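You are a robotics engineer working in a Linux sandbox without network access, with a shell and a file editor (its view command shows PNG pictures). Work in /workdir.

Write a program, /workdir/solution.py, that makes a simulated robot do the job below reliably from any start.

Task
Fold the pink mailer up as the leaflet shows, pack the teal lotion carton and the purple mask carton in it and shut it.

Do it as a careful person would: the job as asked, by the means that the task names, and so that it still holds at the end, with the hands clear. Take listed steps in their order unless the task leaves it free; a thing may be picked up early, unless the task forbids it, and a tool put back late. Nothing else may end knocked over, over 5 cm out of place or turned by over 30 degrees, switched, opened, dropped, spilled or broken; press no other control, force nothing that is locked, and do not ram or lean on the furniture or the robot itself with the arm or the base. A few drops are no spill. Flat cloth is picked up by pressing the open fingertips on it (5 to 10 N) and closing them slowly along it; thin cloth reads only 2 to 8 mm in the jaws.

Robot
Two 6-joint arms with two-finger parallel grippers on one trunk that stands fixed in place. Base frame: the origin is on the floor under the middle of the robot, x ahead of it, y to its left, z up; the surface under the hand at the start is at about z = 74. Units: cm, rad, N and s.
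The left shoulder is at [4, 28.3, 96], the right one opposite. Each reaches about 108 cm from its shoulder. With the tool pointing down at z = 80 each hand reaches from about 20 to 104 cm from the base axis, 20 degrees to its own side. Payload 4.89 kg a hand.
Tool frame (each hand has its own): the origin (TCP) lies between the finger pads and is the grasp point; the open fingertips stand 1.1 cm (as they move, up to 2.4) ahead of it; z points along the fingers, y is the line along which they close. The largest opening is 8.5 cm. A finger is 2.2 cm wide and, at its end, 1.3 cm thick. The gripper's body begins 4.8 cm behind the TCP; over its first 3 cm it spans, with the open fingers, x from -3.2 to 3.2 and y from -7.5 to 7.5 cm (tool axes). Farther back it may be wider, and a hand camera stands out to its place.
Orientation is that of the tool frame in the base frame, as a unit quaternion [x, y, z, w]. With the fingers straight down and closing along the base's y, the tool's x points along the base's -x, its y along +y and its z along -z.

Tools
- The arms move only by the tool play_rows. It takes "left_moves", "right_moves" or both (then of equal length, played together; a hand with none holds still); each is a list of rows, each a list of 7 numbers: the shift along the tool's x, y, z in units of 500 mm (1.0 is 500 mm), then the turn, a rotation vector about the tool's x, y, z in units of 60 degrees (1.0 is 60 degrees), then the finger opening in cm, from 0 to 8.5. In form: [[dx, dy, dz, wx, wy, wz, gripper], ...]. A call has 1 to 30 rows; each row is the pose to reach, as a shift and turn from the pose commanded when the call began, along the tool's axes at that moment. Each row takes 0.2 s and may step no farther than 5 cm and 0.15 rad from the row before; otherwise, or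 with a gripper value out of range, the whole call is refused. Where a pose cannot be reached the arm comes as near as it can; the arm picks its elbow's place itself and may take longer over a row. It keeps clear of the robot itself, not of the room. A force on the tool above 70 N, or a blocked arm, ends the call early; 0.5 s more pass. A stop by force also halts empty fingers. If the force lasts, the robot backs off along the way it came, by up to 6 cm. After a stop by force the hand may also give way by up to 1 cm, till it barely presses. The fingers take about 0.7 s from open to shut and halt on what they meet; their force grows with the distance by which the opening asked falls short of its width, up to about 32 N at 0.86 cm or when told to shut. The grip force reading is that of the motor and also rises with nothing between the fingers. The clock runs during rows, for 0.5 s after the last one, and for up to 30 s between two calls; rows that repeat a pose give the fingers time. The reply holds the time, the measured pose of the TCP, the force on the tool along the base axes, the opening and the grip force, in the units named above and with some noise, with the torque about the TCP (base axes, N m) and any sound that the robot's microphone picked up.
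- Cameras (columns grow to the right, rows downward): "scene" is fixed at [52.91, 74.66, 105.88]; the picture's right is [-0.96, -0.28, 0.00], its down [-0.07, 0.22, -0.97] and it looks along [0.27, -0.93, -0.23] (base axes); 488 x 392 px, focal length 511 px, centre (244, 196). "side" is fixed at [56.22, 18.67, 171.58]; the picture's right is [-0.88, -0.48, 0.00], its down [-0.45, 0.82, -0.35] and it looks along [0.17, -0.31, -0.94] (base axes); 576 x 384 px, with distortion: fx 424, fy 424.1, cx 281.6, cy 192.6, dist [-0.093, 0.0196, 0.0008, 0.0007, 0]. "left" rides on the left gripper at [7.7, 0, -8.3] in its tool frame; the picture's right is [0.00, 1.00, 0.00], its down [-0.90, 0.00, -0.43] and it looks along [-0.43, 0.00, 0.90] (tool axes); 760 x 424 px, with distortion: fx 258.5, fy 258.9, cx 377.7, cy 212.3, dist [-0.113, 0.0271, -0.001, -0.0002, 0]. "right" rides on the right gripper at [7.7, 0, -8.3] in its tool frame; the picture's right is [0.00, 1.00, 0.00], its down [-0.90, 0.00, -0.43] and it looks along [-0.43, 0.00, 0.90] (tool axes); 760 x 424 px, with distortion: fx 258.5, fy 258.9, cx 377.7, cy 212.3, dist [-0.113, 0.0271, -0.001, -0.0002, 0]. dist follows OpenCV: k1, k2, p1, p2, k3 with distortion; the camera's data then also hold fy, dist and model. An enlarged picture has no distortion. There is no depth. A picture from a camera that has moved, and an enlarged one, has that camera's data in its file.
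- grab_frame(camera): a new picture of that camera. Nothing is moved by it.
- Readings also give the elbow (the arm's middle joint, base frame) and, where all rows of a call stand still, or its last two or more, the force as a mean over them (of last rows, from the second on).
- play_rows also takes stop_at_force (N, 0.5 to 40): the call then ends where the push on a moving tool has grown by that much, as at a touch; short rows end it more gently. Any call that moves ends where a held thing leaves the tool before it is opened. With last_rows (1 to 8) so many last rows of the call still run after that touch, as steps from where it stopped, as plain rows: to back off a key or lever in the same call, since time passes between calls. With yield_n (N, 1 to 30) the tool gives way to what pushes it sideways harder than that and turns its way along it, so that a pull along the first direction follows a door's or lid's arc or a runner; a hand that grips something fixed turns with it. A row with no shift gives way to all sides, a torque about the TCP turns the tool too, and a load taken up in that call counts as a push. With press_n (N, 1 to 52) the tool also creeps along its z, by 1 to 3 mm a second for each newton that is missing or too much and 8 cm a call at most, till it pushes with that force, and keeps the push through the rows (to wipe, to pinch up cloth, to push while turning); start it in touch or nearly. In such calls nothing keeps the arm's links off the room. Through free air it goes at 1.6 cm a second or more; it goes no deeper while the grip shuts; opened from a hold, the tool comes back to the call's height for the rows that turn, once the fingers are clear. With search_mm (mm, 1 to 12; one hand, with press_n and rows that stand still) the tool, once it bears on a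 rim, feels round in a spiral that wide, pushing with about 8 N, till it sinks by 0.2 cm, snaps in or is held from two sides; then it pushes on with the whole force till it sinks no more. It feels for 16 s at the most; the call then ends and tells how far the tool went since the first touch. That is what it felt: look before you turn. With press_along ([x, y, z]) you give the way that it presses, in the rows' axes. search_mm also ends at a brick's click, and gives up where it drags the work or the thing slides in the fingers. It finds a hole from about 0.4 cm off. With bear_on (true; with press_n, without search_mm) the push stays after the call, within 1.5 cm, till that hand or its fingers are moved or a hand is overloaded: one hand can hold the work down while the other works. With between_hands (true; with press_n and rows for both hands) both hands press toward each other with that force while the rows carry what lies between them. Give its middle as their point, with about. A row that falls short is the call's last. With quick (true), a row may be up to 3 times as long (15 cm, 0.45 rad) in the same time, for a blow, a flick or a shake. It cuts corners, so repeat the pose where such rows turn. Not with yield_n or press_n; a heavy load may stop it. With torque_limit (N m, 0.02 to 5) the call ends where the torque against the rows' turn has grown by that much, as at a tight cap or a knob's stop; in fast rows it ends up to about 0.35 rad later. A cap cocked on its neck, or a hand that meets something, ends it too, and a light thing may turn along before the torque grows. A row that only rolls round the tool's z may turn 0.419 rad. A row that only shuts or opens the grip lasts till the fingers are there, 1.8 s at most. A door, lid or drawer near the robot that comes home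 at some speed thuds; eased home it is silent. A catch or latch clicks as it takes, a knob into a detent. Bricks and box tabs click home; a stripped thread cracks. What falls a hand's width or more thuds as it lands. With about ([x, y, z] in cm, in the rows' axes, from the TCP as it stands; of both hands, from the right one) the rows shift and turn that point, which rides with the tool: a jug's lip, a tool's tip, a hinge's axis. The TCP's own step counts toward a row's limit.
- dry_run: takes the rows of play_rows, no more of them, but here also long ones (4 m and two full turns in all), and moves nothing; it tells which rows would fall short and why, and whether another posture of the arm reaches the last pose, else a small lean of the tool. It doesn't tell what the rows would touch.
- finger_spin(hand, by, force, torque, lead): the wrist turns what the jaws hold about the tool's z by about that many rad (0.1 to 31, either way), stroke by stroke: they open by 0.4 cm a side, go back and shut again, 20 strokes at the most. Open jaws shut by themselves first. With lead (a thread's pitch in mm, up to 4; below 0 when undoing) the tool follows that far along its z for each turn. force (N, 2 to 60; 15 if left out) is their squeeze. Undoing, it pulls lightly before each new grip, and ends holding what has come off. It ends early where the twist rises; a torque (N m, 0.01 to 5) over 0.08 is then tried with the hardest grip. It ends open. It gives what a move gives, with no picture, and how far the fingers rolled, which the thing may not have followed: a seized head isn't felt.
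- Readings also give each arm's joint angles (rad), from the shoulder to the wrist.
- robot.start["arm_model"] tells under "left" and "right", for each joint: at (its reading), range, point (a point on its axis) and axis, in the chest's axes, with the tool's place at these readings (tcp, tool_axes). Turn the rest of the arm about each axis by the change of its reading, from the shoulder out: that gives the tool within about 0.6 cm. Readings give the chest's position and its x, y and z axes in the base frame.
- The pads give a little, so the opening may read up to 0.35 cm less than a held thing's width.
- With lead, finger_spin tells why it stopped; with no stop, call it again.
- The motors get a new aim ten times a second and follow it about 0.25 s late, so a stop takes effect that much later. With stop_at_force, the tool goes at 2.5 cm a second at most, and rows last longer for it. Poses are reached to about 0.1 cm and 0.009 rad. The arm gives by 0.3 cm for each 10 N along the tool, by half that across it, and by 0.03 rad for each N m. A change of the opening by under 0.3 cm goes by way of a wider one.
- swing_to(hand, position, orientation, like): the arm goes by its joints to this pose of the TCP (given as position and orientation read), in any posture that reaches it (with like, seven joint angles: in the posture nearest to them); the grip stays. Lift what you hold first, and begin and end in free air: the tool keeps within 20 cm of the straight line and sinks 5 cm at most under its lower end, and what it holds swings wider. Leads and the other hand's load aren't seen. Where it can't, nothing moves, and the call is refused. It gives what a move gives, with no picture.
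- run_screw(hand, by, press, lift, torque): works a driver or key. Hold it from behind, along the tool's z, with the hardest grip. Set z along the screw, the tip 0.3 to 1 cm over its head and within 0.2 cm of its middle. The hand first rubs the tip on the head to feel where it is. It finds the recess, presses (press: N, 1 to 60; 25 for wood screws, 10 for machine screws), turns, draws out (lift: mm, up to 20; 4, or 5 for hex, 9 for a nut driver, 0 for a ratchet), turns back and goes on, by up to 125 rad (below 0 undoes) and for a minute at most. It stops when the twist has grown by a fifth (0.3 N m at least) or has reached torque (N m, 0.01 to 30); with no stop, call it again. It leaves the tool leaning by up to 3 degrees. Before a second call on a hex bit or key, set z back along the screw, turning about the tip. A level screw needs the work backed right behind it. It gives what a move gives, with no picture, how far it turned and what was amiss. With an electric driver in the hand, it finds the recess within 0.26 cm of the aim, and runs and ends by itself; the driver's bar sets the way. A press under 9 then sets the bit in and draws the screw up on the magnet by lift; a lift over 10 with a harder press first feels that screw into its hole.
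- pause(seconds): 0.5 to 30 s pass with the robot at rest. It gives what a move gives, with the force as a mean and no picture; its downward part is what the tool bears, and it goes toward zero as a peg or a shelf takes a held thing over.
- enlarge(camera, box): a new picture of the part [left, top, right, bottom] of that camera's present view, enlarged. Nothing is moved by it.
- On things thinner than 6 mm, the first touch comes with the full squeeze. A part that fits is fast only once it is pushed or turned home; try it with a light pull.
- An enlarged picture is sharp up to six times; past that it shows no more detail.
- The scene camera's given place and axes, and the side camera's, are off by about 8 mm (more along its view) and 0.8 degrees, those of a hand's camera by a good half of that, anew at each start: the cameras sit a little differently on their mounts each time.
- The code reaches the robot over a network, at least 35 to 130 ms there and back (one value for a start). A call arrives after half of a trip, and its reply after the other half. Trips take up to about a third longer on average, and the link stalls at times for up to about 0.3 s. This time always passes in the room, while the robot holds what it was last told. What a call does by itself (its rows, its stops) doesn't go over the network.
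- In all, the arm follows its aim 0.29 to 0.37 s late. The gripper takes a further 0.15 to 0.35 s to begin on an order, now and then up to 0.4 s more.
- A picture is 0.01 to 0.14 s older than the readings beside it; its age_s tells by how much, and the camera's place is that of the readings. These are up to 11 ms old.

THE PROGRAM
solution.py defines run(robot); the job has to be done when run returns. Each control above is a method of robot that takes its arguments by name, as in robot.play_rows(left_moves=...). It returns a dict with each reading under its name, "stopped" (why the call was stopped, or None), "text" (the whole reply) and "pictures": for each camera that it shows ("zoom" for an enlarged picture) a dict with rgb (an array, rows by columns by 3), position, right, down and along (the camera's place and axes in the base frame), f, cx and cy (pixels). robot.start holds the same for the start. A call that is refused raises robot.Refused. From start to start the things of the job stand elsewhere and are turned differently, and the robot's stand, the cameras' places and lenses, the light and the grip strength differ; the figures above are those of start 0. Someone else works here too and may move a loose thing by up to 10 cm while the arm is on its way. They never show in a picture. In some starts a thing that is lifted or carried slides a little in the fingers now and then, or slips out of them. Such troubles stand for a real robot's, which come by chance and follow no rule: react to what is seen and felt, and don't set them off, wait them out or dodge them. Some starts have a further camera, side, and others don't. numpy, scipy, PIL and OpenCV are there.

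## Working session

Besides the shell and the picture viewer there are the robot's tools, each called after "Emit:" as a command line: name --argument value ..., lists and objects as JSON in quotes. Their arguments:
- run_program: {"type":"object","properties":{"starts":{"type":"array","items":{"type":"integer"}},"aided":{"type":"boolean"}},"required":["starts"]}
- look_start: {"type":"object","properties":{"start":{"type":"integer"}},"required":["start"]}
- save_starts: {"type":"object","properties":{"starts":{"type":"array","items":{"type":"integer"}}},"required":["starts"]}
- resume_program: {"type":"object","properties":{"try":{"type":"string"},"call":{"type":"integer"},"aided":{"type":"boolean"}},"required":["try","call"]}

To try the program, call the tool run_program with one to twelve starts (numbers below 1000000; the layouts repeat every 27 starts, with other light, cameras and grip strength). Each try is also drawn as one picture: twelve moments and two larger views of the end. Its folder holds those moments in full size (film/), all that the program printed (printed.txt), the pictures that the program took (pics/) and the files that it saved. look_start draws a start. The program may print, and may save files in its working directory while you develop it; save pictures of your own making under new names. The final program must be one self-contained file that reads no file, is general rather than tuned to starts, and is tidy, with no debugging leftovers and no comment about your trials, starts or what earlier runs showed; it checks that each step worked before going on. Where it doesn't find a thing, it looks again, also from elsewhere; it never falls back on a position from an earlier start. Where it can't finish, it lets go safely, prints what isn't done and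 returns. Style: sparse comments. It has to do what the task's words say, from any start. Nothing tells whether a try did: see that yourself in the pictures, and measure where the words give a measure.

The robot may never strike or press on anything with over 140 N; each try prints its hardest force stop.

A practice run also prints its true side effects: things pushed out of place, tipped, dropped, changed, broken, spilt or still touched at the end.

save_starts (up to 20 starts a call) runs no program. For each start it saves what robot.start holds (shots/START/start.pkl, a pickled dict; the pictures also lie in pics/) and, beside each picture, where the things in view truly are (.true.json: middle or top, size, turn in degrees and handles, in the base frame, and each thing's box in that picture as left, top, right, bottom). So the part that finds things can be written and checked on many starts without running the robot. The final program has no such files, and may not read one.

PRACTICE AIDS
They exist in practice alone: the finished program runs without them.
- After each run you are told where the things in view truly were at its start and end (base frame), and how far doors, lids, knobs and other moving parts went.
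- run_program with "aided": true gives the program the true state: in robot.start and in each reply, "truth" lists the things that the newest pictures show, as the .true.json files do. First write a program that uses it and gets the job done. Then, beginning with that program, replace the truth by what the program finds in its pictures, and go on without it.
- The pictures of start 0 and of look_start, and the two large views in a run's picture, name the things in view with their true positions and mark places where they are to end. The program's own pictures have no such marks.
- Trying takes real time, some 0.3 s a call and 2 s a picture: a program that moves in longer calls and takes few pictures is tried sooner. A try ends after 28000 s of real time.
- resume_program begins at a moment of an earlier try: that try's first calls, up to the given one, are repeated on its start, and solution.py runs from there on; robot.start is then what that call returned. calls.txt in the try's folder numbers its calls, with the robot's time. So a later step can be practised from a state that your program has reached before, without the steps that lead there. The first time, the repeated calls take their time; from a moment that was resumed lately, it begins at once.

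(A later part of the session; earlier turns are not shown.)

```bash
cd /workdir; grep -v "PULL\|dry\|TRUE" runs/073_start238/log.txt | sed -E 's/ (B|L|T|rfe|lfe|lbe|rbe|lo|ro|rt|lt|li|ri|lw|rw)=-?[0-9]+//g; s/teal\[.*//' | cut -c1-150 | sed -n '8,135p'
```

```text
  LEAF True [0.88] [99.35 -1.82] -99.1  [-6.4  6.6]
  SURVEY [0.0, 0.6] [80.09 0.30] -69.6  edge 53.9 centre 0.0 [-0.69  0.2   0.11 -0.01  0.   -0.  ] [-0.12 -0.16  0.99 -0.01 -0.    0.01]
=== step 1 fold the back wall up after call 18
#20 t30 pick:811 r[ 85.1 -27.1  85.5] lF[ 0.  0. -0.]g0.00 rF[ 0.  0. -1.]g6.47 | [81.3, 0.2, 74.3] -70 t1 
#22 t32 pick:818 r[ 84.5 -26.6  79.6] lF[-0. -1. -0.]g0.00 rF[ 0. -0.  1.]g6.47 | [81.5, 0.1, 74.2] -70 t1 
#23 t34 pick:819 r[ 84.5 -26.6  76.6] lF[-0.  0.  1.]g0.00 rF[ 0.  0. -0.]g6.47 | [81.9, 0.1, 74.3] -70 t1 
#24 t35 pick:820 r[ 84.5 -26.6  76.6] lF[ 0. -0.  0.]g0.00 rF[-0. -0.  0.]g3.40 | [82.2, 0.1, 74.3] -70 t1 
#25 t37 pick:824 r[ 84.3 -26.6  80.1] lF[-0. -0.  0.]g0.00 rF[-0.  0.  1.]g3.40 | [82.4, 0.1, 74.2] -70 t1 
#27 t40 park:853 r[ 79.9 -34.1  78.3] lF[ 1.  1. -0.]g0.00 rF[-1.  0.  5.]g2.44 | [83.1, -0.1, 74.2] -70 t1 
#28 t41 park:854 r[ 79.9 -34.1  78.3] lF[ 1. -1.  1.]g0.00 rF[-0. -0.  2.]g2.44 | [83.2, -0.1, 74.3] -70 t1 
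#29 t42 park:854 r[ 79.9 -34.1  78.3] lF[-0. -0. -0.]g0.00 rF[0. 0. 2.]g2.44 | [83.4, -0.2, 74.2] -70 t1 
#30 t44 park:856 r[ 79.9 -34.1  78.3] lF[-0. -0.  0.]g0.00 rF[-0. -0.  0.]g5.45 | [83.5, -0.5, 74.3] -70 t1 
#31 t45 park:857 r[ 79.8 -33.9  92.2] lF[ 1.  0. -0.]g0.00 rF[-0.  0. -1.]g5.45 | [83.7, -0.8, 74.3] -69 t1 
#32 t49 stand_by:752 l[53.1 26.1 98.2] r[ 53.  -25.9  98.2] lF[ 0. -0. -0.]g0.00 rF[-0.  0. -0.]g0.00 | [84.0, -1.7, 74.3] -68 t1    
  SEE True n2 q[0.85] 0.1s [84.65 -1.83] -67.5  
  LEAF True [0.84] [104.01 -3.08] -96.8  [-6.2  6.6]
  NOTE draw front 22.6 [0. 0.]
#35 t53 slide:1287 l[79.6 10.  88.2] r[ 78.4 -11.3  87.8] lF[ 1. -0.  0.]g0.00 rF[ 1.  0. -0.]g0.00 | [84.5, -2.7, 74.3] -67 t1    
  SEE True n2 q[0.69] 0.1s [85.19 -2.82] -66.2  
#38 t54 slide:1294 l[80.6  8.2 79.6] r[ 79.5 -13.1  79.4] lF[-0.  1.  1.]g0.00 rF[-0.  0.  0.]g0.00 | [84.7, -3.2, 74.2] -66 t1    
#39 t56 slide:1295 l[80.6  8.2 77.6] r[ 79.5 -13.2  77.5] lF[-0.  0. -0.]g0.00 rF[ 0.  0. -0.]g0.00 | [84.9, -3.6, 74.2] -65 t1    
#40 t58 slide:1299 l[80.6  8.2 76.8] r[ 79.6 -13.3  76.8] lF[-1.  2. 10.]g0.00 rF[-5. -2. 15.]g0.00 | [85.0, -3.8, 74.2] -65 t0   
#41 t62 slide:1300 l[57.5 10.  76.7] r[ 56.5 -11.4  76.7] lF[ 5.  1. 12.]g0.00 rF[ 5. -1. 10.]g0.00 | [71.7, -2.4, 74.2] -63 t1   
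  TEXT None
#42 t64 slide:1307 l[57.3  9.9 87.2] r[ 56.3 -11.4  87.2] lF[-0. -0.  1.]g0.00 rF[ 1.  0. -1.]g0.00 | [72.3, -2.4, 74.2] -63 t1   
#43 t66 stand_by:752 l[53.3 25.8 98.2] r[ 53.2 -26.1  98.2] lF[-1.  0.  0.]g0.00 rF[-0. -1.  0.]g0.00 | [73.1, -2.4, 74.2] -64 t1   
  SEE True n2 q[0.06, 0.81] 0.3s [73.81 -2.41] -63.2  
  LEAF True [0.89] [93.47 -2.23] -92.5  [-6.2  6.4]
  NOTE draw front 12.3 [ 0.12 -0.21]
#46 t70 slide:1287 l[77.5  7.4 88. ] r[ 81.6 -19.5  88. ] lF[ 0. -0. -0.]g0.00 rF[ 1. -0.  0.]g0.00 | [74.5, -2.3, 74.3] -64 t1   
  SEE True n2 q[0.57] 0.1s [75.22 -2.66] -63.3  
#49 t72 slide:1294 l[80.2  6.8 79.6] r[ 84.3 -20.   79.4] lF[-0.  1.  0.]g0.00 rF[0. 0. 0.]g0.00 | [75.2, -2.3, 74.2] -64 t1   
#50 t73 slide:1295 l[80.2  6.9 77.6] r[ 84.2 -20.   77.5] lF[-0. -0. -1.]g0.00 rF[0. 0. 0.]g0.00 | [75.7, -2.3, 74.2] -64 t1   
#51 t75 slide:1299 l[80.3  6.8 76.8] r[ 84.3 -20.   76.8] lF[0. 0. 8.]g0.00 rF[ 1. -1. 11.]g0.00 | [76.0, -2.3, 74.2] -64 t1   
#52 t79 slide:1300 l[58.6  7.4 76.8] r[ 62.6 -19.5  76.8] lF[ 7.  0. 11.]g0.00 rF[ 4. -1. 14.]g0.00 | [56.2, -2.1, 74.2] -59 t1   
  TEXT None
#53 t81 slide:1307 l[58.2  7.2 87.3] r[ 62.3 -19.6  87.2] lF[-0. -0.  0.]g0.00 rF[-0. -1. -1.]g0.00 | [56.7, -2.1, 74.2] -60 t1   
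#54 t85 take_wall:1029 r[44.4 -2.  85.2] lF[-0. -0.  0.]g0.00 rF[-0. -1.  0.]g8.51 | [58.5, -2.0, 74.2] -60 t1   
  SEE True n2 q[0.1, 0.58] 0.3s [59.15 -2.43] -59.0  
#57 t87 take_wall:1036 r[49.8 -2.8 76.2] lF[ 0. -0.  0.]g0.00 rF[-0.  0.  0.]g8.51 | [59.3, -2.0, 74.2] -60 t1   
#58 t90 take_wall:1037 r[51.5 -1.7 78.2] lF[0. 0. 0.]g0.00 rF[ 2. -0.  5.]g0.73 | [62.3, -0.3, 74.2] -61 t1 F=36   
#59 t91 take_wall:1038 r[51.5 -1.7 78.3] lF[-0. -0. -0.]g0.00 rF[ 3. -0.  6.]g0.67 | [62.3, -0.2, 74.2] -62 t1 F=36   
#60 t94 take_wall:1040 r[56.3 -0.3 80.7] lF[-1.  4.  1.]g0.00 rF[-7.  0. 21.]g0.33 | [62.8, -1.0, 74.2] -59 t1 F=89   
#61 t95 pinch:1373 r[56.4 -0.3 80.7] lF[-1.  3.  1.]g0.00 rF[-6. -0. 19.]g0.33 | [62.9, -1.1, 74.2] -60 t1 F=89   
#62 t100 take_wall:1042 r[57.  -0.  78.7] lF[-1.  7. -4.]g0.00 rF[-2. -7. 50.]g1.78 | [65.1, 0.0, 74.3] -61 t1 F=65   
#63 t101 pinch:1373 r[57.1  0.  78.7] lF[-2.  7. -2.]g0.00 rF[ 6. -1. 46.]g1.58 | [65.0, -0.1, 74.2] -61 t1 F=69   
PRINT free the blank from the leaflet: the card is not between the fingers
#64 t104 retreat:770 l[ 56.2   9.4 100.1] lF[ 1. -0.  1.]g0.00 rF[ 9.  7. 40.]g1.22 | [64.6, -0.3, 74.2] -61 t1 F=75   
#65 t106 retreat:768 r[56.4 -0.3 76.7] lF[ 0.  0. -0.]g0.00 rF[ 2.  1. 11.]g2.53 | [63.9, -0.6, 74.2] -60 t1 F=67   
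#66 t109 retreat:770 r[57.1  0.  97.7] lF[ 0. -1. -1.]g0.00 rF[-0.  0. -1.]g2.53 | [65.7, -0.4, 74.2] -61 t1 F=46   
#67 t114 stand_by:752 l[53.2 25.9 98. ] r[ 53.7 -25.9  97.1] lF[-0.  0. -0.]g0.00 rF[ 0. -0.  0.]g0.00 | [68.8, -0.1, 74.3] -61 t1 F=45   
  SEE True n2 q[0.07, 0.08, 0.79, 0.81] 0.8s [69.52 -0.27] -60.7 F=46 
  LEAF False [0.09] [74.28 -2.23] -92.5  [-4.1 20.8]
#70 t117 tour:648 l[ 61.6  22.2 113.5] r[ 61.6 -22.  113.5] lF[0. 0. 1.]g0.00 rF[ 0. -0.  1.]g0.00 | [71.3, -0.1, 74.2] -62 t1 F=45   
  LEAF True [0.93] [92.53 1.39] -89.7  [-5.6  3. ]
#73 t122 retake_wall:1050 r[62.2 -0.2 85.2] lF[-1.  0. -1.]g0.00 rF[ 1. -0.  0.]g8.01 | [74.3, -0.1, 74.3] -62 t1 F=44   
#74 t124 retake_wall:1051 r[62.2 -0.2 85.2] lF[-0. -0.  0.]g0.00 rF[-0. -0.  0.]g8.01 | [75.1, -0.1, 74.3] -62 t1 F=44   
#75 t126 retake_wall:1052 r[63.5  0.1 76.8] lF[-1. -0. -1.]g0.00 rF[-0. -0.  2.]g0.01 | [75.8, -0.3, 74.3] -62 t1   
#76 t128 pinch:1373 r[63.5  0.1 76.8] lF[-0. -0.  0.]g0.00 rF[ 0. -0.  1.]g0.01 | [76.3, -0.3, 74.3] -62 t1 F=1   
PRINT free the blank from the leaflet: the card is not between the fingers
#77 t129 retreat:770 l[ 60.4  22.2 120.3] lF[-0. -0. -1.]g0.00 rF[ 0. -1.  1.]g0.01 | [76.9, -0.3, 74.3] -62 t1   
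#78 t132 retreat:770 r[63.6  0.1 99.6] lF[1. 0. 0.]g0.00 rF[-0.  0. -1.]g0.01 | [78.6, -0.3, 74.3] -63 t1 F=17   
#79 t137 stand_by:752 l[53.1 25.8 98.1] r[ 53.4 -25.9  98. ] lF[ 0. -0. -0.]g0.00 rF[-0. -0. -0.]g0.01 | [81.3, -0.3, 74.3] -63 t1 F=17   
  SEE True n2 q[0.03, 0.03, 0.37, 0.87] 0.7s [81.97 -0.45] -62.4 F=17 
  LEAF True [0.88] [102.92 0.87] -90.2  [-5.2  5.3]
  NOTE draw front 22.1 [ 0.45 -0.03]
#82 t141 slide:1287 l[72.8 16.7 88. ] r[ 76.5 -10.5  88. ] lF[ 0. -0.  0.]g0.00 rF[ 1.  0. -0.]g0.01 | [84.1, -0.4, 74.3] -63 t1 F=18   
  SEE True n2 q[0.74] 0.1s [84.85 -0.35] -63.2 F=17 
#85 t143 slide:1294 l[78.1 17.  79.6] r[ 81.9 -10.3  79.4] lF[-0. -1. -0.]g0.00 rF[-0. -0. -0.]g0.01 | [85.1, -0.6, 74.3] -63 t1 F=18   
#86 t144 slide:1295 l[78.  16.9 77.6] r[ 81.9 -10.3  77.6] lF[ 0. -0.  0.]g0.00 rF[-0.  0.  1.]g0.01 | [85.3, -1.0, 74.3] -62 t1 F=9   
#87 t146 slide:1299 l[78.  16.9 76.8] r[ 81.9 -10.4  76.8] lF[-2.  2. 10.]g0.00 rF[1. 1. 4.]g0.01 | [85.3, -1.0, 74.1] -62 t0   
#88 t150 slide:1300 l[56.2 16.6 76.7] r[ 60.1 -10.5  76.7] lF[ 6.  0. 11.]g0.00 rF[6. 1. 9.]g0.01 | [75.0, -1.3, 74.3] -63 t1 F=15   
  TEXT None
#89 t152 slide:1307 l[56.1 16.6 87.3] r[ 59.8 -10.4  87.3] lF[ 0.  1. -0.]g0.00 rF[ 0.  0. -1.]g0.01 | [76.4, -1.1, 74.3] -64 t1 F=16   
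#90 t154 stand_by:752 l[53.4 26.  98.3] r[ 53.2 -26.1  98.2] lF[-1.  0.  0.]g0.00 rF[-1. -1.  0.]g0.01 | [78.2, -0.9, 74.3] -64 t1 F=16   
  SEE True n2 q[0.03, 0.03, 0.3, 0.85] 0.8s [78.86 -0.94] -64.1 F=16 
  LEAF True [0.9] [100.27 0.19] -91.3  [-4.7  4.9]
  NOTE draw front 20.0 [0.65 0.01]
#93 t159 slide:1287 l[82.4  8.6 87.9] r[ 83.5 -12.1  88.2] lF[ 1. -0. -0.]g0.00 rF[ 0.  0. -0.]g0.01 | [81.9, -0.5, 74.3] -66 t1 F=16   
  SEE True n2 q[0.43] 0.2s [82.19 -0.65] -64.5 F=12 
#96 t161 slide:1294 l[88.4  8.8 79.4] r[ 89.4 -11.7  79.5] lF[-0.  1.  0.]g0.00 rF[ 1.  0. -1.]g0.01 | [83.7, -0.6, 74.3] -66 t1   
#97 t162 slide:1295 l[88.4  8.8 77.6] r[ 89.3 -11.7  77.5] lF[-0.  0.  0.]g0.00 rF[-1. -0. -0.]g0.01 | [84.2, -1.5, 74.2] -65 t1   
#98 t164 slide:1299 l[88.3  8.9 76.8] r[ 89.3 -11.7  77. ] lF[-0.  3. 13.]g0.00 rF[-6. -5. 21.]g0.01 | [84.2, -1.9, 74.2] -64 t0   
#99 t170 slide:1300 l[58.   8.6 76.8] r[ 59.  -12.4  76.8] lF[-7.  7. 22.]g0.00 rF[-4. -6. 22.]g0.01 | [58.8, -3.0, 74.2] -61 t0 F=19   
  TEXT None
#100 t172 slide:1307 l[57.9  8.7 87.2] r[ 58.8 -12.3  87.3] lF[ 0. -1. -0.]g0.00 rF[-1. -0. -0.]g0.01 | [59.8, -2.8, 74.3] -61 t1 F=19   
#101 t176 take_wall:1029 r[45.  -0.1 85.1] lF[0. 1. 0.]g0.00 rF[-0. -0.  0.]g8.49 | [63.3, -2.2, 74.3] -63 t1 F=19   
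  SEE True n2 q[0.09, 0.66] 0.4s [63.94 -2.41] -61.7 F=17 
PRINT free the blank from the leaflet: the blank has crept back onto the table
#104 t179 retreat:770 l[ 55.9  10.8 100. ] lF[0. 1. 1.]g0.00 rF[0. 0. 1.]g8.49 | [65.4, -1.9, 74.3] -64 t1 F=19   
#105 t181 retreat:770 r[ 41.2  -2.  100. ] lF[1. 0. 0.]g0.00 rF[0. 1. 0.]g8.49 | [67.2, -1.5, 74.3] -64 t1 F=19   
#106 t186 stand_by:752 l[53.3 25.9 98.2] r[ 53.  -26.   98.2] lF[-0.  0. -0.]g0.00 rF[-0. -0.  0.]g0.00 | [71.0, -1.1, 74.3] -65 t1 F=19   
  SEE True n2 q[0.32, 0.25, 0.65, 0.85] 0.7s [71.62 -1.18] -64.9 F=19 
  LEAF False [0.14] [75.77 0.19] -91.3  [ 1.9 22.2]
#109 t189 tour:648 l[ 61.6  22.  113.2] r[ 61.5 -21.8 113.4] lF[0. 0. 1.]g0.00 rF[ 0. -0.  1.]g0.00 | [73.3, -1.0, 74.3] -66 t1 F=19   
  LEAF True [0.93] [96.32 0.31] -89.5  [-3.8  1.8]
  NOTE draw front 13.6 [ 0.81 -0.14]
#112 t193 slide:1287 l[82.7  5.  88. ] r[ 78.9 -18.7  87.9] lF[ 1. -0.  0.]g0.00 rF[ 1.  0. -0.]g0.00 | [76.1, -0.8, 74.3] -67 t1   
  SEE True n2 q[0.15, 0.6] 0.4s [76.79 -1.09] -66.0 F=22 
#115 t195 slide:1294 l[90.7  5.  79.5] r[ 86.8 -18.7  79.4] lF[-0.  0. -0.]g0.00 rF[-0.  1.  0.]g0.00 | [77.5, -0.7, 74.2] -67 t1   
#116 t197 slide:1295 l[90.6  5.  77.6] r[ 86.9 -18.7  77.5] lF[0. 0. 0.]g0.00 rF[-0.  0.  0.]g0.00 | [78.0, -0.7, 74.2] -67 t1   
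#117 t198 slide:1299 l[90.7  5.1 76.9] r[ 86.9 -18.6  76.8] lF[-0. -0. 10.]g0.00 rF[-1.  0.  8.]g0.00 | [78.3, -0.7, 74.3] -67 t1   
#118 t204 slide:1300 l[62.6  5.2 76.9] r[ 58.5 -18.7  76.8] lF[ 4.  1. 12.]g0.00 rF[ 4.  0. 10.]g0.00 | [52.2, -2.2, 74.2] -58 t0   
  TEXT None
#119 t206 slide:1307 l[62.4  5.1 87.2] r[ 58.4 -18.8  87.3] lF[ 0. -0. -1.]g0.00 rF[ 1.  0. -0.]g0.00 | [52.7, -2.1, 74.2] -58 t1   
#120 t210 take_wall:1029 r[42.2 -0.4 85.1] lF[ 0.  0. -1.]g0.00 rF[0. 0. 0.]g8.53 | [55.0, -1.7, 74.2] -59 t1 F=19   
  SEE True n2 q[0.11, 0.54] 0.4s [55.66 -1.92] -57.9 F=17 
#123 t212 take_wall:1036 r[46.2 -2.6 76. ] lF[ 0. -0.  0.]g0.00 rF[-0.  0.  0.]g8.53 | [56.1, -1.5, 74.2] -59 t1 F=19   
#124 t215 take_wall:1037 r[47.7 -1.9 77.8] lF[ 0.  0. -0.]g0.00 rF[ 0. -0.  1.]g0.27 | [56.7, -1.4, 74.4] -59 t1 F=48   
#125 t216 take_wall:1038 r[47.7 -1.9 77.7] lF[ 0. -0.  0.]g0.00 rF[ 0. -0.  1.]g0.27 | [56.7, -1.4, 74.4] -59 t1 F=48   
#126 t220 take_wall:1040 r[55.2 -0.3 79.9] lF[ 1. -1.  0.]g0.00 rF[ 1. -1.  1.]g0.27 | [61.8, -1.2, 75.0] -58 t7 F=83    right hand out of reach, appr
PRINT free the blank from the leaflet: a move was stopped: out of reach
#127 t222 retreat:770 l[60.4  7.1 99.9] lF[-1.  1.  0.]g0.00 rF[ 1. -0. -1.]g0.27 | [61.8, -1.2, 74.9] -58 t6 F=83   
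#128 t224 retreat:768 r[55.2 -0.3 79.8] lF[ 0. -0. -0.]g0.00 rF[-0. -0.  0.]g2.51 | [64.0, -0.1, 74.4] -59 t2 F=51   
#129 t227 retreat:770 r[ 55.4  -0.5 100. ] lF[-0.  0.  1.]g0.00 rF[-1. -0. -0.]g2.51 | [65.8, 0.2, 74.3] -60 t1 F=42   
#130 t231 stand_by:752 l[53.2 25.8 98.2] r[ 53.5 -25.9  98.3] lF[-0. -0. -0.]g0.00 rF[ 0. -0.  0.]g0.00 | [68.5, 0.7, 74.2] -60 t1 F=41   
  SEE True n2 q[0.06, 0.06, 0.89, 0.88] 0.8s [69.22 0.54] -59.5 F=42 
  LEAF False [0.14] [75.88 0.31] -89.5  [-2.2 19.3]
#133 t234 tour:648 l[ 61.4  22.1 113.4] r[ 61.5 -21.9 113.5] lF[-0.  0.  1.]g0.00 rF[0. 0. 1.]g0.00 | [70.5, 1.0, 74.2] -60 t1 F=41   
  LEAF True [0.9] [93.54 4.64] -82.5  [-3.5  2. ]
#136 t240 retake_wall:1050 r[62.4  0.1 85.2] lF[ 0. -0. -1.]g0.00 rF[ 0. -0. -0.]g8.04 | [73.7, 1.4, 74.3] -61 t1 F=41   
#137 t241 retake_wall:1051 r[62.5  0.1 85.2] lF[-0. -0.  0.]g0.00 rF[0. 0. 0.]g8.04 | [74.7, 1.6, 74.3] -61 t1 F=41   
#138 t244 retake_wall:1052 r[63.2  0.4 76.7] lF[ 0.  0. -0.]g0.00 rF[ 1. -0.  2.]g0.00 | [74.5, 1.0, 74.3] -60 t1   
#139 t245 pinch:1373 r[63.2  0.4 76.7] lF[-0.  0.  0.]g0.00 rF[ 1. -0.  1.]g0.00 | [74.6, 1.1, 74.3] -60 t1   
PRINT free the blank from the leaflet: the card is not between the fingers
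#140 t247 retreat:770 l[ 60.2  22.2 120.3] lF[ 0.  0. -0.]g0.00 rF[0. 0. 2.]g0.00 | [74.7, 1.1, 74.3] -60 t1   
#141 t248 retreat:770 r[63.2  0.4 77.9] lF[ 1. -0. -1.]g0.00 rF[0. 0. 0.]g0.00 | [75.2, 1.1, 74.2] -60 t1 F=11   STOP stopped in row 3 (right hand): t
#142 t251 retreat:770 r[63.   0.5 99.7] lF[-0. -0.  1.]g0.00 rF[-0.  0. -0.]g0.00 | [76.9, 1.4, 74.2] -61 t1 F=16   
```

```bash
cd /workdir && cat mk.sh && wc -l dev/*.py && sed -n 330,720p dev/job.py
```

```text
#!/bin/bash
# mk.sh FIRST LAST [job.pkl] -> debug build ; mk.sh final
cd /workdir
if [ "$1" = final ]; then cat dev/core.py dev/see.py dev/job.py | grep -v "^ *_log(" > solution.py; else
cat dev/core.py dev/see.py dev/job.py dev/dbg.py > solution.py
python3 - "$@" >> solution.py <<'P'
import sys,zlib
import os; a=sys.argv; print(f'FIRST,LAST,MAXCALLS,MAXTIME={a[1]},{a[2]},{os.environ.get("N",900)},{os.environ.get("T",9999)}')
print('import zlib; RESUME=zlib.decompress(%r)'%zlib.compress(open(a[3],'rb').read()) if len(a)>3 else 'RESUME=None')
P
fi
python3 -m py_compile solution.py
      6 dev/aid.py
    237 dev/core.py
    229 dev/core_v70.py
    236 dev/core_v71.py
     77 dev/dbg.py
     27 dev/e1.py
     14 dev/e2.py
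     39 dev/e3.py
     17 dev/e4.py
     37 dev/e5.py
     28 dev/e6.py
     41 dev/e7.py
     33 dev/e8.py
     26 dev/e9.py
   1359 dev/fallback_053.py
   1157 dev/job.py
    755 dev/job_v44.py
    812 dev/job_v47.py
    818 dev/job_v53.py
    885 dev/job_v54.py
    942 dev/job_v58.py
    958 dev/job_v59.py
    993 dev/job_v60.py
   1019 dev/job_v61.py
   1031 dev/job_v62.py
   1017 dev/job_v63.py
   1084 dev/job_v65.py
   1062 dev/job_v66.py
   1129 dev/job_v67.py
   1105 dev/job_v68.py
   1118 dev/job_v69.py
   1180 dev/job_v70.py
   1130 dev/job_v71.py
     23 dev/kin.py
     76 dev/lib0.py
     12 dev/main.py
     18 dev/p1.py
     14 dev/s1.py
     10 dev/s2.py
    327 dev/see.py
    320 dev/see_v53.py
    311 dev/steps.py
    311 dev/steps_old.py
      6 dev/x1.py
     24 dev/x10.py
     14 dev/x2.py
     59 dev/x3.py
     56 dev/x4.py
     65 dev/x5.py
     47 dev/x6.py
     61 dev/x7.py
     82 dev/x8.py
     98 dev/x9.py
  22535 total
        arms.go(hand, at(frame, 17, -1, 8.3), at(frame, 0, -1, 8.3), step=2, carrying=True)
        for shift in (0, -.7, .5, -1.3):
            arms.go(hand, at(frame, 0, y + shift, 7.8), step=2, carrying=True)
            arms.touch(hand, at(frame, 0, y + shift, 4.6), at(frame, 0, y, z), step=.6)
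            if arms.pose(hand)[0][2] < at(frame, 0, y, z + .9)[0][2]:
                break
        else:
            raise Trouble(f'the {carton.name} does not go in')
        self.taken = None
        arms.grip(hand, carton.width + 1)
        arms.go(hand, backed(arms.aim[hand], 2), backed(arms.aim[hand], 12), step=2)

    def is_inside(self, carton, box):
        frame = box.on(-1 if box.origin[1] > 0 else 1)
        hand = HAND[frame.side]
        self.arms.go(hand, tip(frame.at(2, 1, 26), frame.tool(-90, 10)), settle=2)
        view, = self.look(hand)
        self.stand_by(frame.side)
        x, y = np.meshgrid(np.arange(-7.75, 8, .5), np.arange(-4.75, 5, .5))
        opening = box.origin + np.dstack([x, y, 0 * x + 6.2]) @ box.axes.T
        return sample(view.colours[carton.colour][0], view.project(opening)).sum() / 4 > 6

    def pack(self, carton):
        def packed():
            if self.is_inside(carton, self.locate()):
                return True
            self.find_carton(carton, self.views)

        self.see_carton(carton, self.views, 14)
        self.persist(f'pack the {carton.name}', lambda: self.put_in(carton), packed, 4)
        del self.cartons[carton]

    # Freeing the blank from the leaflet's stand

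    def under_stand(self):
        return place_of(self.leaflet).local(MAILER.rim(self.mailer)).T[:2]

    def hook(self):
        """Place on the stand of a side wall's tab that may hang behind the board while the wall itself is out."""
        for side in HAND:
            along, depth, _ = place_of(self.leaflet).local(place_of(self.mailer).at(21.55 * side, 0, 0))
            if abs(along) < LEAFLET.width / 2 + 1.2 and -1 < depth < 0:
                return along, depth

    def catch(self, beyond=-1.5):
        """Where along the stand the blank reaches under it, and how deep."""
        if not self.leaflet:
            return None
        x, y = self.under_stand()
        under = (np.abs(x) < LEAFLET.width / 2) & (y > beyond)
        if not under.any():
            return self.hook()
        depth = y[under].max()
        ends = x[under & (y > min(.2, depth - .1)) & ((y < 1.2) | (np.abs(x) > LEAFLET.width / 2 - .7))]
        middle = (ends.min() + ends.max()) / 2 if len(ends) else x[under].mean()
        return np.clip(x[under][y[under].argmax()], middle - 2, middle + 2), depth

    def catch_point(self):
        return place_of(self.leaflet).at(self.catch()[0], 0, 0)

    def crease(self):
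        return crease_of(self.mailer, self.wall)

    def far_wall(self):
        """The panel to hold the blank by: across from the catch, near the robot and none the worse for an early crease."""
        def merit(crease):
            return crease.dir(0, 1, 0) @ (unit(self.catch_point() - crease.origin) + vec(.5, 0, 0))

        return max(HANDLES, key=lambda wall: merit(crease_of(self.mailer, wall)))

    def skew(self):
        return wrap(self.leaflet['yaw'] - self.crease().yaw)

    def handle(self):
        """Point of the crease from which a pull keeps the blank askew; lying square in the joint, it sticks."""
        crease, half = self.crease(), min(HANDLES[self.wall], 3.5)
        x, y, _ = crease.local(self.catch_point())
        return Place(crease.at(np.clip(x + np.copysign(.29 * y, self.skew()), -half, half), 0, 0), crease.yaw)

    def near_end(self):
        crease = self.crease()
        return Place(crease.at(-HANDLES[self.wall] * np.clip(8 * crease.dir(1, 0, 0)[0], -1, 1), 0, 0), crease.yaw)

    def see_both(self):
        self.locate(*[{self.wall: angle} for angle in (55, 18) if self.mailer.get(self.wall)])
        if not self.see_leaflet(self.views):
            self.leaflet = None
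            if not any(self.see_leaflet(self.tour(stops)) for stops in (SURVEY[:1], SECOND_SURVEY)):
                self.leaflet = dict(self.home)
                raise Trouble('the leaflet is not seen')

    def track(self, point):
        """A caught blank may creep by itself: look again and note how fast this point of it goes."""
        before, then = point(), self.seen
        if self.see_mailer(self.look(), good=.4):
            self.speed = (point() - before) / (self.seen - then + .5)
        if np.linalg.norm(self.speed) > 1.3:
            self.speed = np.zeros(3)
            raise Trouble('the mailer has moved')

    def shortfall(self):
        end = self.near_end()
        return end.at(0, -2.4, 0)[0] + abs(end.dir(1.1, 0, 0)[0]) + .5 - self.edge + 5 * self.speed[0]

    def make_room(self, by):
        """Set aside the cartons that blank and stand would meet on this way."""
        x, y = Plan.local(place_of(self.leaflet))
        both = Plan.cover(MAILER, self.mailer) | (np.abs(x) < LEAFLET.width / 2 + 2) & (y > -4) & (y < LEAFLET.depth)
        swept = np.any([np.roll(both, (2 * t * by[1::-1]).astype(int), (0, 1)) for t in np.linspace(0, 1, 16)], axis=0)
        for carton, state in list(self.cartons.items()):
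            if swept[Plan.cover(carton, state)].any():
                self.set_aside(carton, Plan.distance(swept) < 3)

    def draw_out(self):
        """Slide the blank, and the stand with it, until the wall overhangs the table."""
        def aside():
            y = self.crease().origin[1] - self.spot.origin[1]
            return y - np.clip(y, -14, 14)

        self.make_room(vec(-max(self.shortfall(), 0) - 3, -aside(), 0))
        for extra in range(3, 11):
            _log('  NOTE draw', self.wall, self.catch() and round(self.shortfall(), 1), self.speed[:2])
            if not self.catch() or self.shortfall() < 0:
                return
            blank = place_of(self.mailer)
            self.slide(Place(blank.origin - vec(1.1 * self.shortfall() + extra + 14 * max(self.speed[0], 0), aside(), 0), blank.yaw), caught=True)
            self.leaflet.update(state_of(Place(place_of(self.leaflet).origin + place_of(self.mailer).origin - blank.origin, self.leaflet['yaw'])), z=self.top)
            if self.speed[0] > .25 and self.shortfall() < -3:
                return
            self.see_both()
        raise Trouble('the blank does not slide')

    def take_wall(self, side):
        """Bend the overhanging wall upright and seat the fingertips in its crease, where it cannot pull out."""
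        arms, hand = self.arms, HAND[side]
        arms.go(hand, shifted(on_wall(self.near_end().on(side), 3, .2, 50, OPEN), 9 * UP + 3 * self.speed), step=4.5, settle=1)
        self.track(lambda: self.crease().origin)
        frame = Place(self.near_end().origin + 4 * self.speed, self.crease().yaw, side)
        out = max(-.4, (frame.origin[0] + abs(frame.dir(1.1, 0, 0)[0]) + .4 - self.edge) / frame.dir(0, 1, 0)[0] - 3.4)
        if out > 1.1:
            raise Trouble('the blank has crept back onto the table')
        self.mailer[self.wall] = 100
        arms.go(hand, on_wall(frame, 3, .2, 50, OPEN))
        arms.go(hand, on_wall(frame, out, .2, 50, OPEN), on_wall(frame, out + .2, 1.5, 50, 7.5), on_wall(frame, 1.2, 1.9, 50), step=.7, settle=2)
        arms.grip(hand, SHUT)
        seat = Place(np.maximum(frame.origin, [self.edge + 2.5, -99, 0]), frame.yaw, side)
        arms.go(hand, on_wall(frame, 0, 3.4, 90), on_wall(seat, 0, 3.4, 90), step=1, turn=.1)
        self.pinch(hand)
        arms.go(hand, on_wall(seat, 0, 3.4, 90, .9), on_wall(seat, 0, 3.4, 90, .9), on_wall(seat, 0, -.15, 90, .9), step=.5, settle=2)
        self.seat(seat)
        self.move_both(seat.origin - self.near_end().origin)

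    def retake_wall(self, frame):
        """Take the raised wall anew, from above or from elsewhere along its crease."""
        arms, hand, wide = self.arms, HAND[frame.side], on_wall(frame, .7, .6, 85, 8)
        across, _, height = frame.local(arms.fingertips(hand))
        arms.go(hand, shifted(wide, frame.dir(across, 0, 0) if height < 3 else 8 * UP), settle=1)
        arms.rest({hand: [arms.aim[hand]]})
        arms.go(hand, wide, on_wall(frame, 0, .2, 90), step=1.5, settle=1)
        self.seat(frame)

    def seat(self, frame):
        self.pinch(HAND[frame.side])
        self.arms.go(HAND[frame.side], on_wall(frame, 0, -.1 if frame.origin[0] > self.edge + 1 else .3, 100), turn=.1)
        self.grasp = frame

    def move_both(self, by):
        for state in (self.mailer, self.leaflet):
            state.update(x=state['x'] + by[0], y=state['y'] + by[1])

    def draw_by(self, distance):
        """Move the held blank, and the stand with it, toward the robot."""
        frame = Place(self.grasp.origin - vec(distance, 0, 0), self.grasp.yaw, self.grasp.side)
        self.arms.go(HAND[frame.side], on_wall(self.grasp, 0, .4, 100), on_wall(frame, 0, .4, 100), step=1.2)
        self.seat(frame)

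    def watch(self, along):
        """Look at blank and stand while one hand holds the wall."""
        arms, side = self.arms, -self.grasp.side
        board = place_of(self.leaflet).on(side)
        beside = 13 + max(board.local(self.grasp.origin)[0], side * along)
        for back in (13, 22):
            pose = tip(board.at(beside + back - 13, -back, 5 + back), board.tool(-35, 28), OPEN)
            if arms.move({HAND[side]: [pose]}, settle=2):
                arms.wait(.5)
            arms.aim[HAND[side]] = (*arms.pose(HAND[side]), OPEN)
            views = self.look(HAND[side])
            if self.see_mailer(views, good=.4) and self.see_leaflet(views):
                return
        raise Trouble('the blank and the stand are not both seen')

    def reach_board(self, along, turns, advance):
        """Pose of the free hand on the board; first draws the work nearer if that is out of reach or the stand far back."""
        side = -self.grasp.side
        least = min(self.grasp.origin[0] - self.edge - 2.5, max(rear_of(self.leaflet) - rear_of(self.home) + 2, 0))
        for lean, nearer in [(lean, nearer) for lean in (0, 22) for nearer in np.arange(least, 15, 1.2)]:
            for twist, height in ((23, 2.6), (0, 1)):
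                pose, by = on_board(self.leaflet, along, height, lean, twist * side, OPEN), vec(-nearer, 0, 0)
                if self.arms.reaches(HAND[side], *[shifted(swung(pose, self.catch_point(), UP, t), by + advance) for t in (0, min(turns), max(turns))]):
                    if abs(nearer) > .5:
                        self.draw_by(nearer)
                        self.move_both(by)
                    return shifted(pose, by)
        raise Trouble('the leaflet is out of reach')

    def meet_board(self, pose):
        arms, hand, ahead = self.arms, HAND[-self.grasp.side], place_of(self.leaflet).dir(0, 1, 0)
        arms.go(hand, shifted(pose, 6 * UP - ahead), shifted(pose, -1.2 * ahead))
        arms.touch(hand, shifted(pose, 1.5 * ahead), step=.5)
        return arms.aim[hand]

    def leave_board(self, turn):
        """Take the free hand off the board, which it has turned some part of this far."""
        arms, hand, board, catch = self.arms, HAND[-self.grasp.side], place_of(self.leaflet), self.catch_point()
        ahead = rz(turn) @ board.dir(0, 1, 0)
        arms.go(hand, shifted(arms.aim[hand], -1.2 * ahead), shifted(arms.aim[hand], 7 * UP - ahead), step=2)
        self.leaflet.update(state_of(Place(catch + rz(turn * .6) @ (board.origin - catch), board.yaw + turn * .6)))

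    def strain(self, along, way, turns, hard):
        """Draw blank and stand apart along this way while the hand on the board twists the stand through these turns.

        For a hard pull the holding hand presses on the table, which adds friction to its pinch, and the other hand advances.
        Returns the greatest force reached.
        """
        arms, holder, hand = self.arms, HAND[self.grasp.side], HAND[-self.grasp.side]
        stop = self.meet_board(self.reach_board(along, turns, (4.5 if hard else 1) * way))
        catch, seated, limit = self.catch_point(), arms.aim[holder], np.clip(self.catch()[1] + 5.5, 7, 8.5 if hard else 10)
        pressed, press = hard and self.grasp.origin[0] > self.edge + 1, np.interp(self.strength, [38, 56], [46 - 3 * min(self.jolts, 3), 26])
        held, aid, swing = (shifted(seated, -press / 40 * UP), 8 + .38 * press, 4) if pressed else (shifted(seated, .3 * UP), 0, 8)
        arms.go(holder, held, step=.5, settle=1)
        turn, drawn, step, phase, pulls = 0, 0, 1.4, 0, []
        while len(pulls) < (50 if hard else 30) and drawn < limit and phase < len(turns):
            twist = np.clip(turns[phase] - turn, -swing, swing)
            turn, drawn = turn + twist, drawn + step
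            if pressed and held[0][2] > seated[0][2] - 3:
                held = shifted(held, np.clip((arms.force(holder)[2] - press) / 25, -.5, .3) * UP)
            stopped = arms.move({holder: [shifted(held, -drawn * way * (not pressed))],
                                 hand: [shifted(swung(stop, catch, UP, turn), drawn * way * pressed)]}, step=.7, turn=.1, settle=2)
            pull, gap = -arms.force(hand) @ way, arms.opening(holder)
            pulls.append(pull)
            _log(f"  PULL {turn:.0f} {turn:.0f}:{drawn - pull / 16:.1f} P{pull:.0f},{arms.force(holder) @ way:.0f},{arms.force(hand) @ np.cross(UP, way):.0f},{arms.force(hand)[2]:.0f} g{gap:.2f} M{arms.last[hand + '_moment'][2]:.1f} A{arms.force(holder) @ np.cross(UP, way):.0f},{arms.force(holder)[2]:.0f}", stopped or '')
            if gap > .7 and pull > 25:
                self.strength = np.clip(pull - aid - 3, self.strength - 22, self.strength - 2).clip(30)
            if stopped or not .1 < gap < 1.3 or len(pulls) > 2 and max(pulls[-2:]) < 5:
                break
            wanted = min(self.strength + aid, 62 if hard else 44 + 4 * phase, max(pull, 24) if gap > .6 else 99)
            jammed = phase and -arms.last[hand + '_moment'][2] * np.sign(twist) > .037 * pull > .9
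            if jammed or abs(turn - turns[phase]) < .1 and (pull > wanted - 5 or phase and twist or len(pulls) > 6 + 4 * hard):
                phase += 1
                if hard and (jammed or not twist) and (stopped := arms.wait(6)):
                    break
            room = min(wanted + arms.force(hand) @ way, 65 - max(np.linalg.norm(arms.force(h)) for h in HANDS))
            step = np.clip(room / 18, -.6, 1.1 if pull < 22 else .5 if hard else .9)
        self.jolts = self.jolts + 1 if stopped else 0
        slack = max(-arms.force(hand) @ way, 0) / 16 * way
        by = (slack + arms.aim[holder][0] - held[0]) * [1, 1, 0] * (not pressed)
        arms.move({holder: [arms.aim[holder], shifted(seated, by)], hand: [shifted(arms.aim[hand], -slack * pressed)]}, step=1)
        self.leave_board(turn)
        self.grasp = Place(self.grasp.origin + by, self.grasp.yaw, self.grasp.side)
        self.mailer.update(state_of(Place(place_of(self.mailer).origin + by, self.mailer['yaw'])))
        return max(pulls)

    def work_loose(self, hard):
        """Twisting the stand to and fro under a steady pull walks the card out of its joint."""
        side, board, skew = self.grasp.side, place_of(self.leaflet), self.skew()
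        if not near(self.handle(), self.grasp, 2, 7) or not .15 < self.arms.opening(HAND[side]) < .6:
            self.retake_wall(self.handle().on(side))
            _log('  NOTE regrip')
        _log('  NOTE', 'hard' if hard else 'soft')
        way = unit((self.catch_point() - self.grasp.origin) * [1, 1, 0])
        square = np.degrees(np.arcsin(np.cross(board.dir(0, 1, 0), way)[2]))
        swing = np.copysign(14, square)
        turns = square + vec(-np.clip(square, -11, 11), *(swing, -swing) * (5 if hard else 2), 0)
        turns = np.copysign(np.maximum((skew + turns) * np.sign(skew), 10), skew) - skew
        return self.strain(np.clip(self.catch()[0], -15.5, 15.5), way, turns, hard)

    def pull_free(self):
        """One hand holds the blank by a wall across from the catch while the other works the stand off it."""
        if not self.mailer.get(self.wall):
            self.wall = self.far_wall()
        raised = self.mailer.get(self.wall, 0) > 35
        if not raised:
            self.draw_out()
        if not self.catch():
            return
        along, depths, force, gained = self.catch()[0], [], 0, self.arms.last['time']
        side = 1 if .8 * place_of(self.leaflet).at(along, -14, 0)[1] > self.handle().origin[1] else -1
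        if raised:
            self.retake_wall(self.handle().on(side))
            self.mailer[self.wall] = 100
        else:
            self.take_wall(side)
        while True:
            self.watch(along)
            _log('  NOTE held', HAND[side], 't', round(self.arms.last['time']), self.grasp.origin[:2].round(), self.crease().local(self.grasp.origin)[:2].round(1), 'skew', round(self.skew()), self.catch() and self.crease().local(self.catch_point())[:2].round(1), 'str', round(self.strength))
            if not self.catch():
                break
            along, depth = self.catch()
            if depth < min(depths[1:], default=99) - .15:
                gained = self.arms.last['time']
            depths.append(depth)
            if self.arms.last['time'] > gained + 450:
                break
            force = self.work_loose(hard=force > 25 and any(np.diff(depths) > -1.2))
        stuck = self.catch()
        if self.grasp.origin[0] < self.edge + 1:
            self.set_down()
        self.arms.grip(HAND[side], 8)
        self.arms.shift(HAND[side], 12 * UP)
        if stuck:
            raise Defeat("the blank is stuck fast in the leaflet's stand")

    def set_down(self):
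        """Bring the held blank back over the table, as far as the stand leaves room, and always far enough to lie there."""
        x, y = self.under_stand()
        room = 30 if self.catch() else -y[np.abs(x) < LEAFLET.width / 2 + 3].max(initial=-30) - 3.5
        by = max(min(self.edge + 2.5 - self.grasp.origin[0], room), self.edge + 4 - place_of(self.mailer).at(*MIDDLE)[0], 0)
        self.draw_by(-by)
        self.mailer['x'] += by

    def push_leaflet(self):
        ahead = place_of(self.leaflet).dir(0, 1, 0)
        now, goal = ([on_board(state, 13 * side, 4.5, 45) for side in HAND] for state in (self.leaflet, self.home))
        self.arms.both(*([shifted(pose, 8 * UP - 5 * ahead), shifted(pose, -2 * ahead)] for pose in now))
        self.arms.move({h: [a, shifted(b, -.5 * ahead)] for h, a, b in zip(HANDS, now, goal)}, step=1, stop_at_force=20)
        self.leaflet = {**self.home, 'x': (self.home['x'] + self.leaflet['x']) / 2}
        self.arms.both(*([shifted(self.arms.aim[h], by) for by in (-3 * ahead, 8 * UP - 8 * ahead)] for h in HANDS))

    def flatten(self):
        """One fingertip pins the blank while the other rocks down on the wall that served as a handle."""
        blank, crease = place_of(self.mailer), self.crease()
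        overhang = self.edge - crease.origin[0]
        if overhang > 1:
            return self.slide(Place(blank.origin + vec(overhang + 3, 0, 0), blank.yaw))
        frame = crease.on(-1 if crease.origin[1] > 0 else 1)
        arms, hand, flat = self.arms, HAND[frame.side], tip(frame.at(0, .8, -.35), frame.tool(0, 0, 90), 7.5)
        way = [swung(flat, frame.at(0, 5.2, 0), np.cross(frame.dir(0, -1, 0), UP), a) for a in (36, 24, 12, 0)]
        arms.go(hand, shifted(way[0], 10 * UP), shifted(way[0], 2 * UP))
        arms.go(hand, *way, step=.6, turn=.08)
        arms.wait(8)
        self.lift_off(hand)

    def free_blank(self):
        def seen(test):
            return lambda: self.see_both() or test()

        def back():
            return near(place_of(self.leaflet), place_of(self.home), 3.2, 12) or self.leaflet['x'] > self.home['x'] - 1

        if not self.catch(-.5):
            return
        try:
            self.persist('free the blank from the leaflet', self.pull_free, seen(lambda: not self.catch(-.5)), 5)
        finally:
            if not seen(back)():
                self.persist('put the leaflet back', self.push_leaflet, seen(back))
        if self.mailer.get(self.wall, 0) > 30:
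            self.persist('flatten the blank', self.flatten, seen(lambda: self.mailer[self.wall] < 30), 4)

    # Moving the mailer

    def plan_stroke(self, blank, goal, haste=1):
        """Largest part of the way to the goal that two fingertips pressed on the blank can slide it."""
        start, end, turn = blank.at(*MIDDLE), goal.at(*MIDDLE), wrap(goal.yaw - blank.yaw)
        if np.linalg.norm(end - start) > 5 and abs(turn) > 15:
            turn = 0.
        best = None
        for part in np.linspace(1, .1, 10):
            if abs(turn * part) > 62:
                continue
            way = []
            for t in np.linspace(0, part, 9):
                yaw = blank.yaw + turn * t
                way.append(Place(start + (end - start) * t - rz(yaw) @ MIDDLE, yaw))
            tracks = [np.array([w.at(x, y, CARD) for w in way]) for x, y in PRESS_POINTS]
            tracks = [t for t in tracks if t[:, 0].min() > self.edge + 2.5 and t[:, 0].max() < max(self.edge + 30, 86)]
            for a in [t for t in tracks if all(within_reach(-1, p) for p in t)]:
                for b in [t for t in tracks if all(within_reach(1, p) for p in t)]:
                    span = np.linalg.norm(a[0] - b[0])
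                    score = part ** haste * min(span, 34) ** 1.5 + .01 * span
                    if (a - b)[:, 1].min() > 15 and (best is None or score > best[0]):
                        best = score, way, (a, b), turn * part
        if best is None:
            raise Trouble('the blank is out of reach')
        return best[1:]

    def slide(self, goal, caught=False):
        arms, blank = self.arms, place_of(self.mailer)
        way, tracks, turn = self.plan_stroke(blank, goal, 3 if caught else 1)
        ways = []
        for side, track in zip(HAND, tracks):
```

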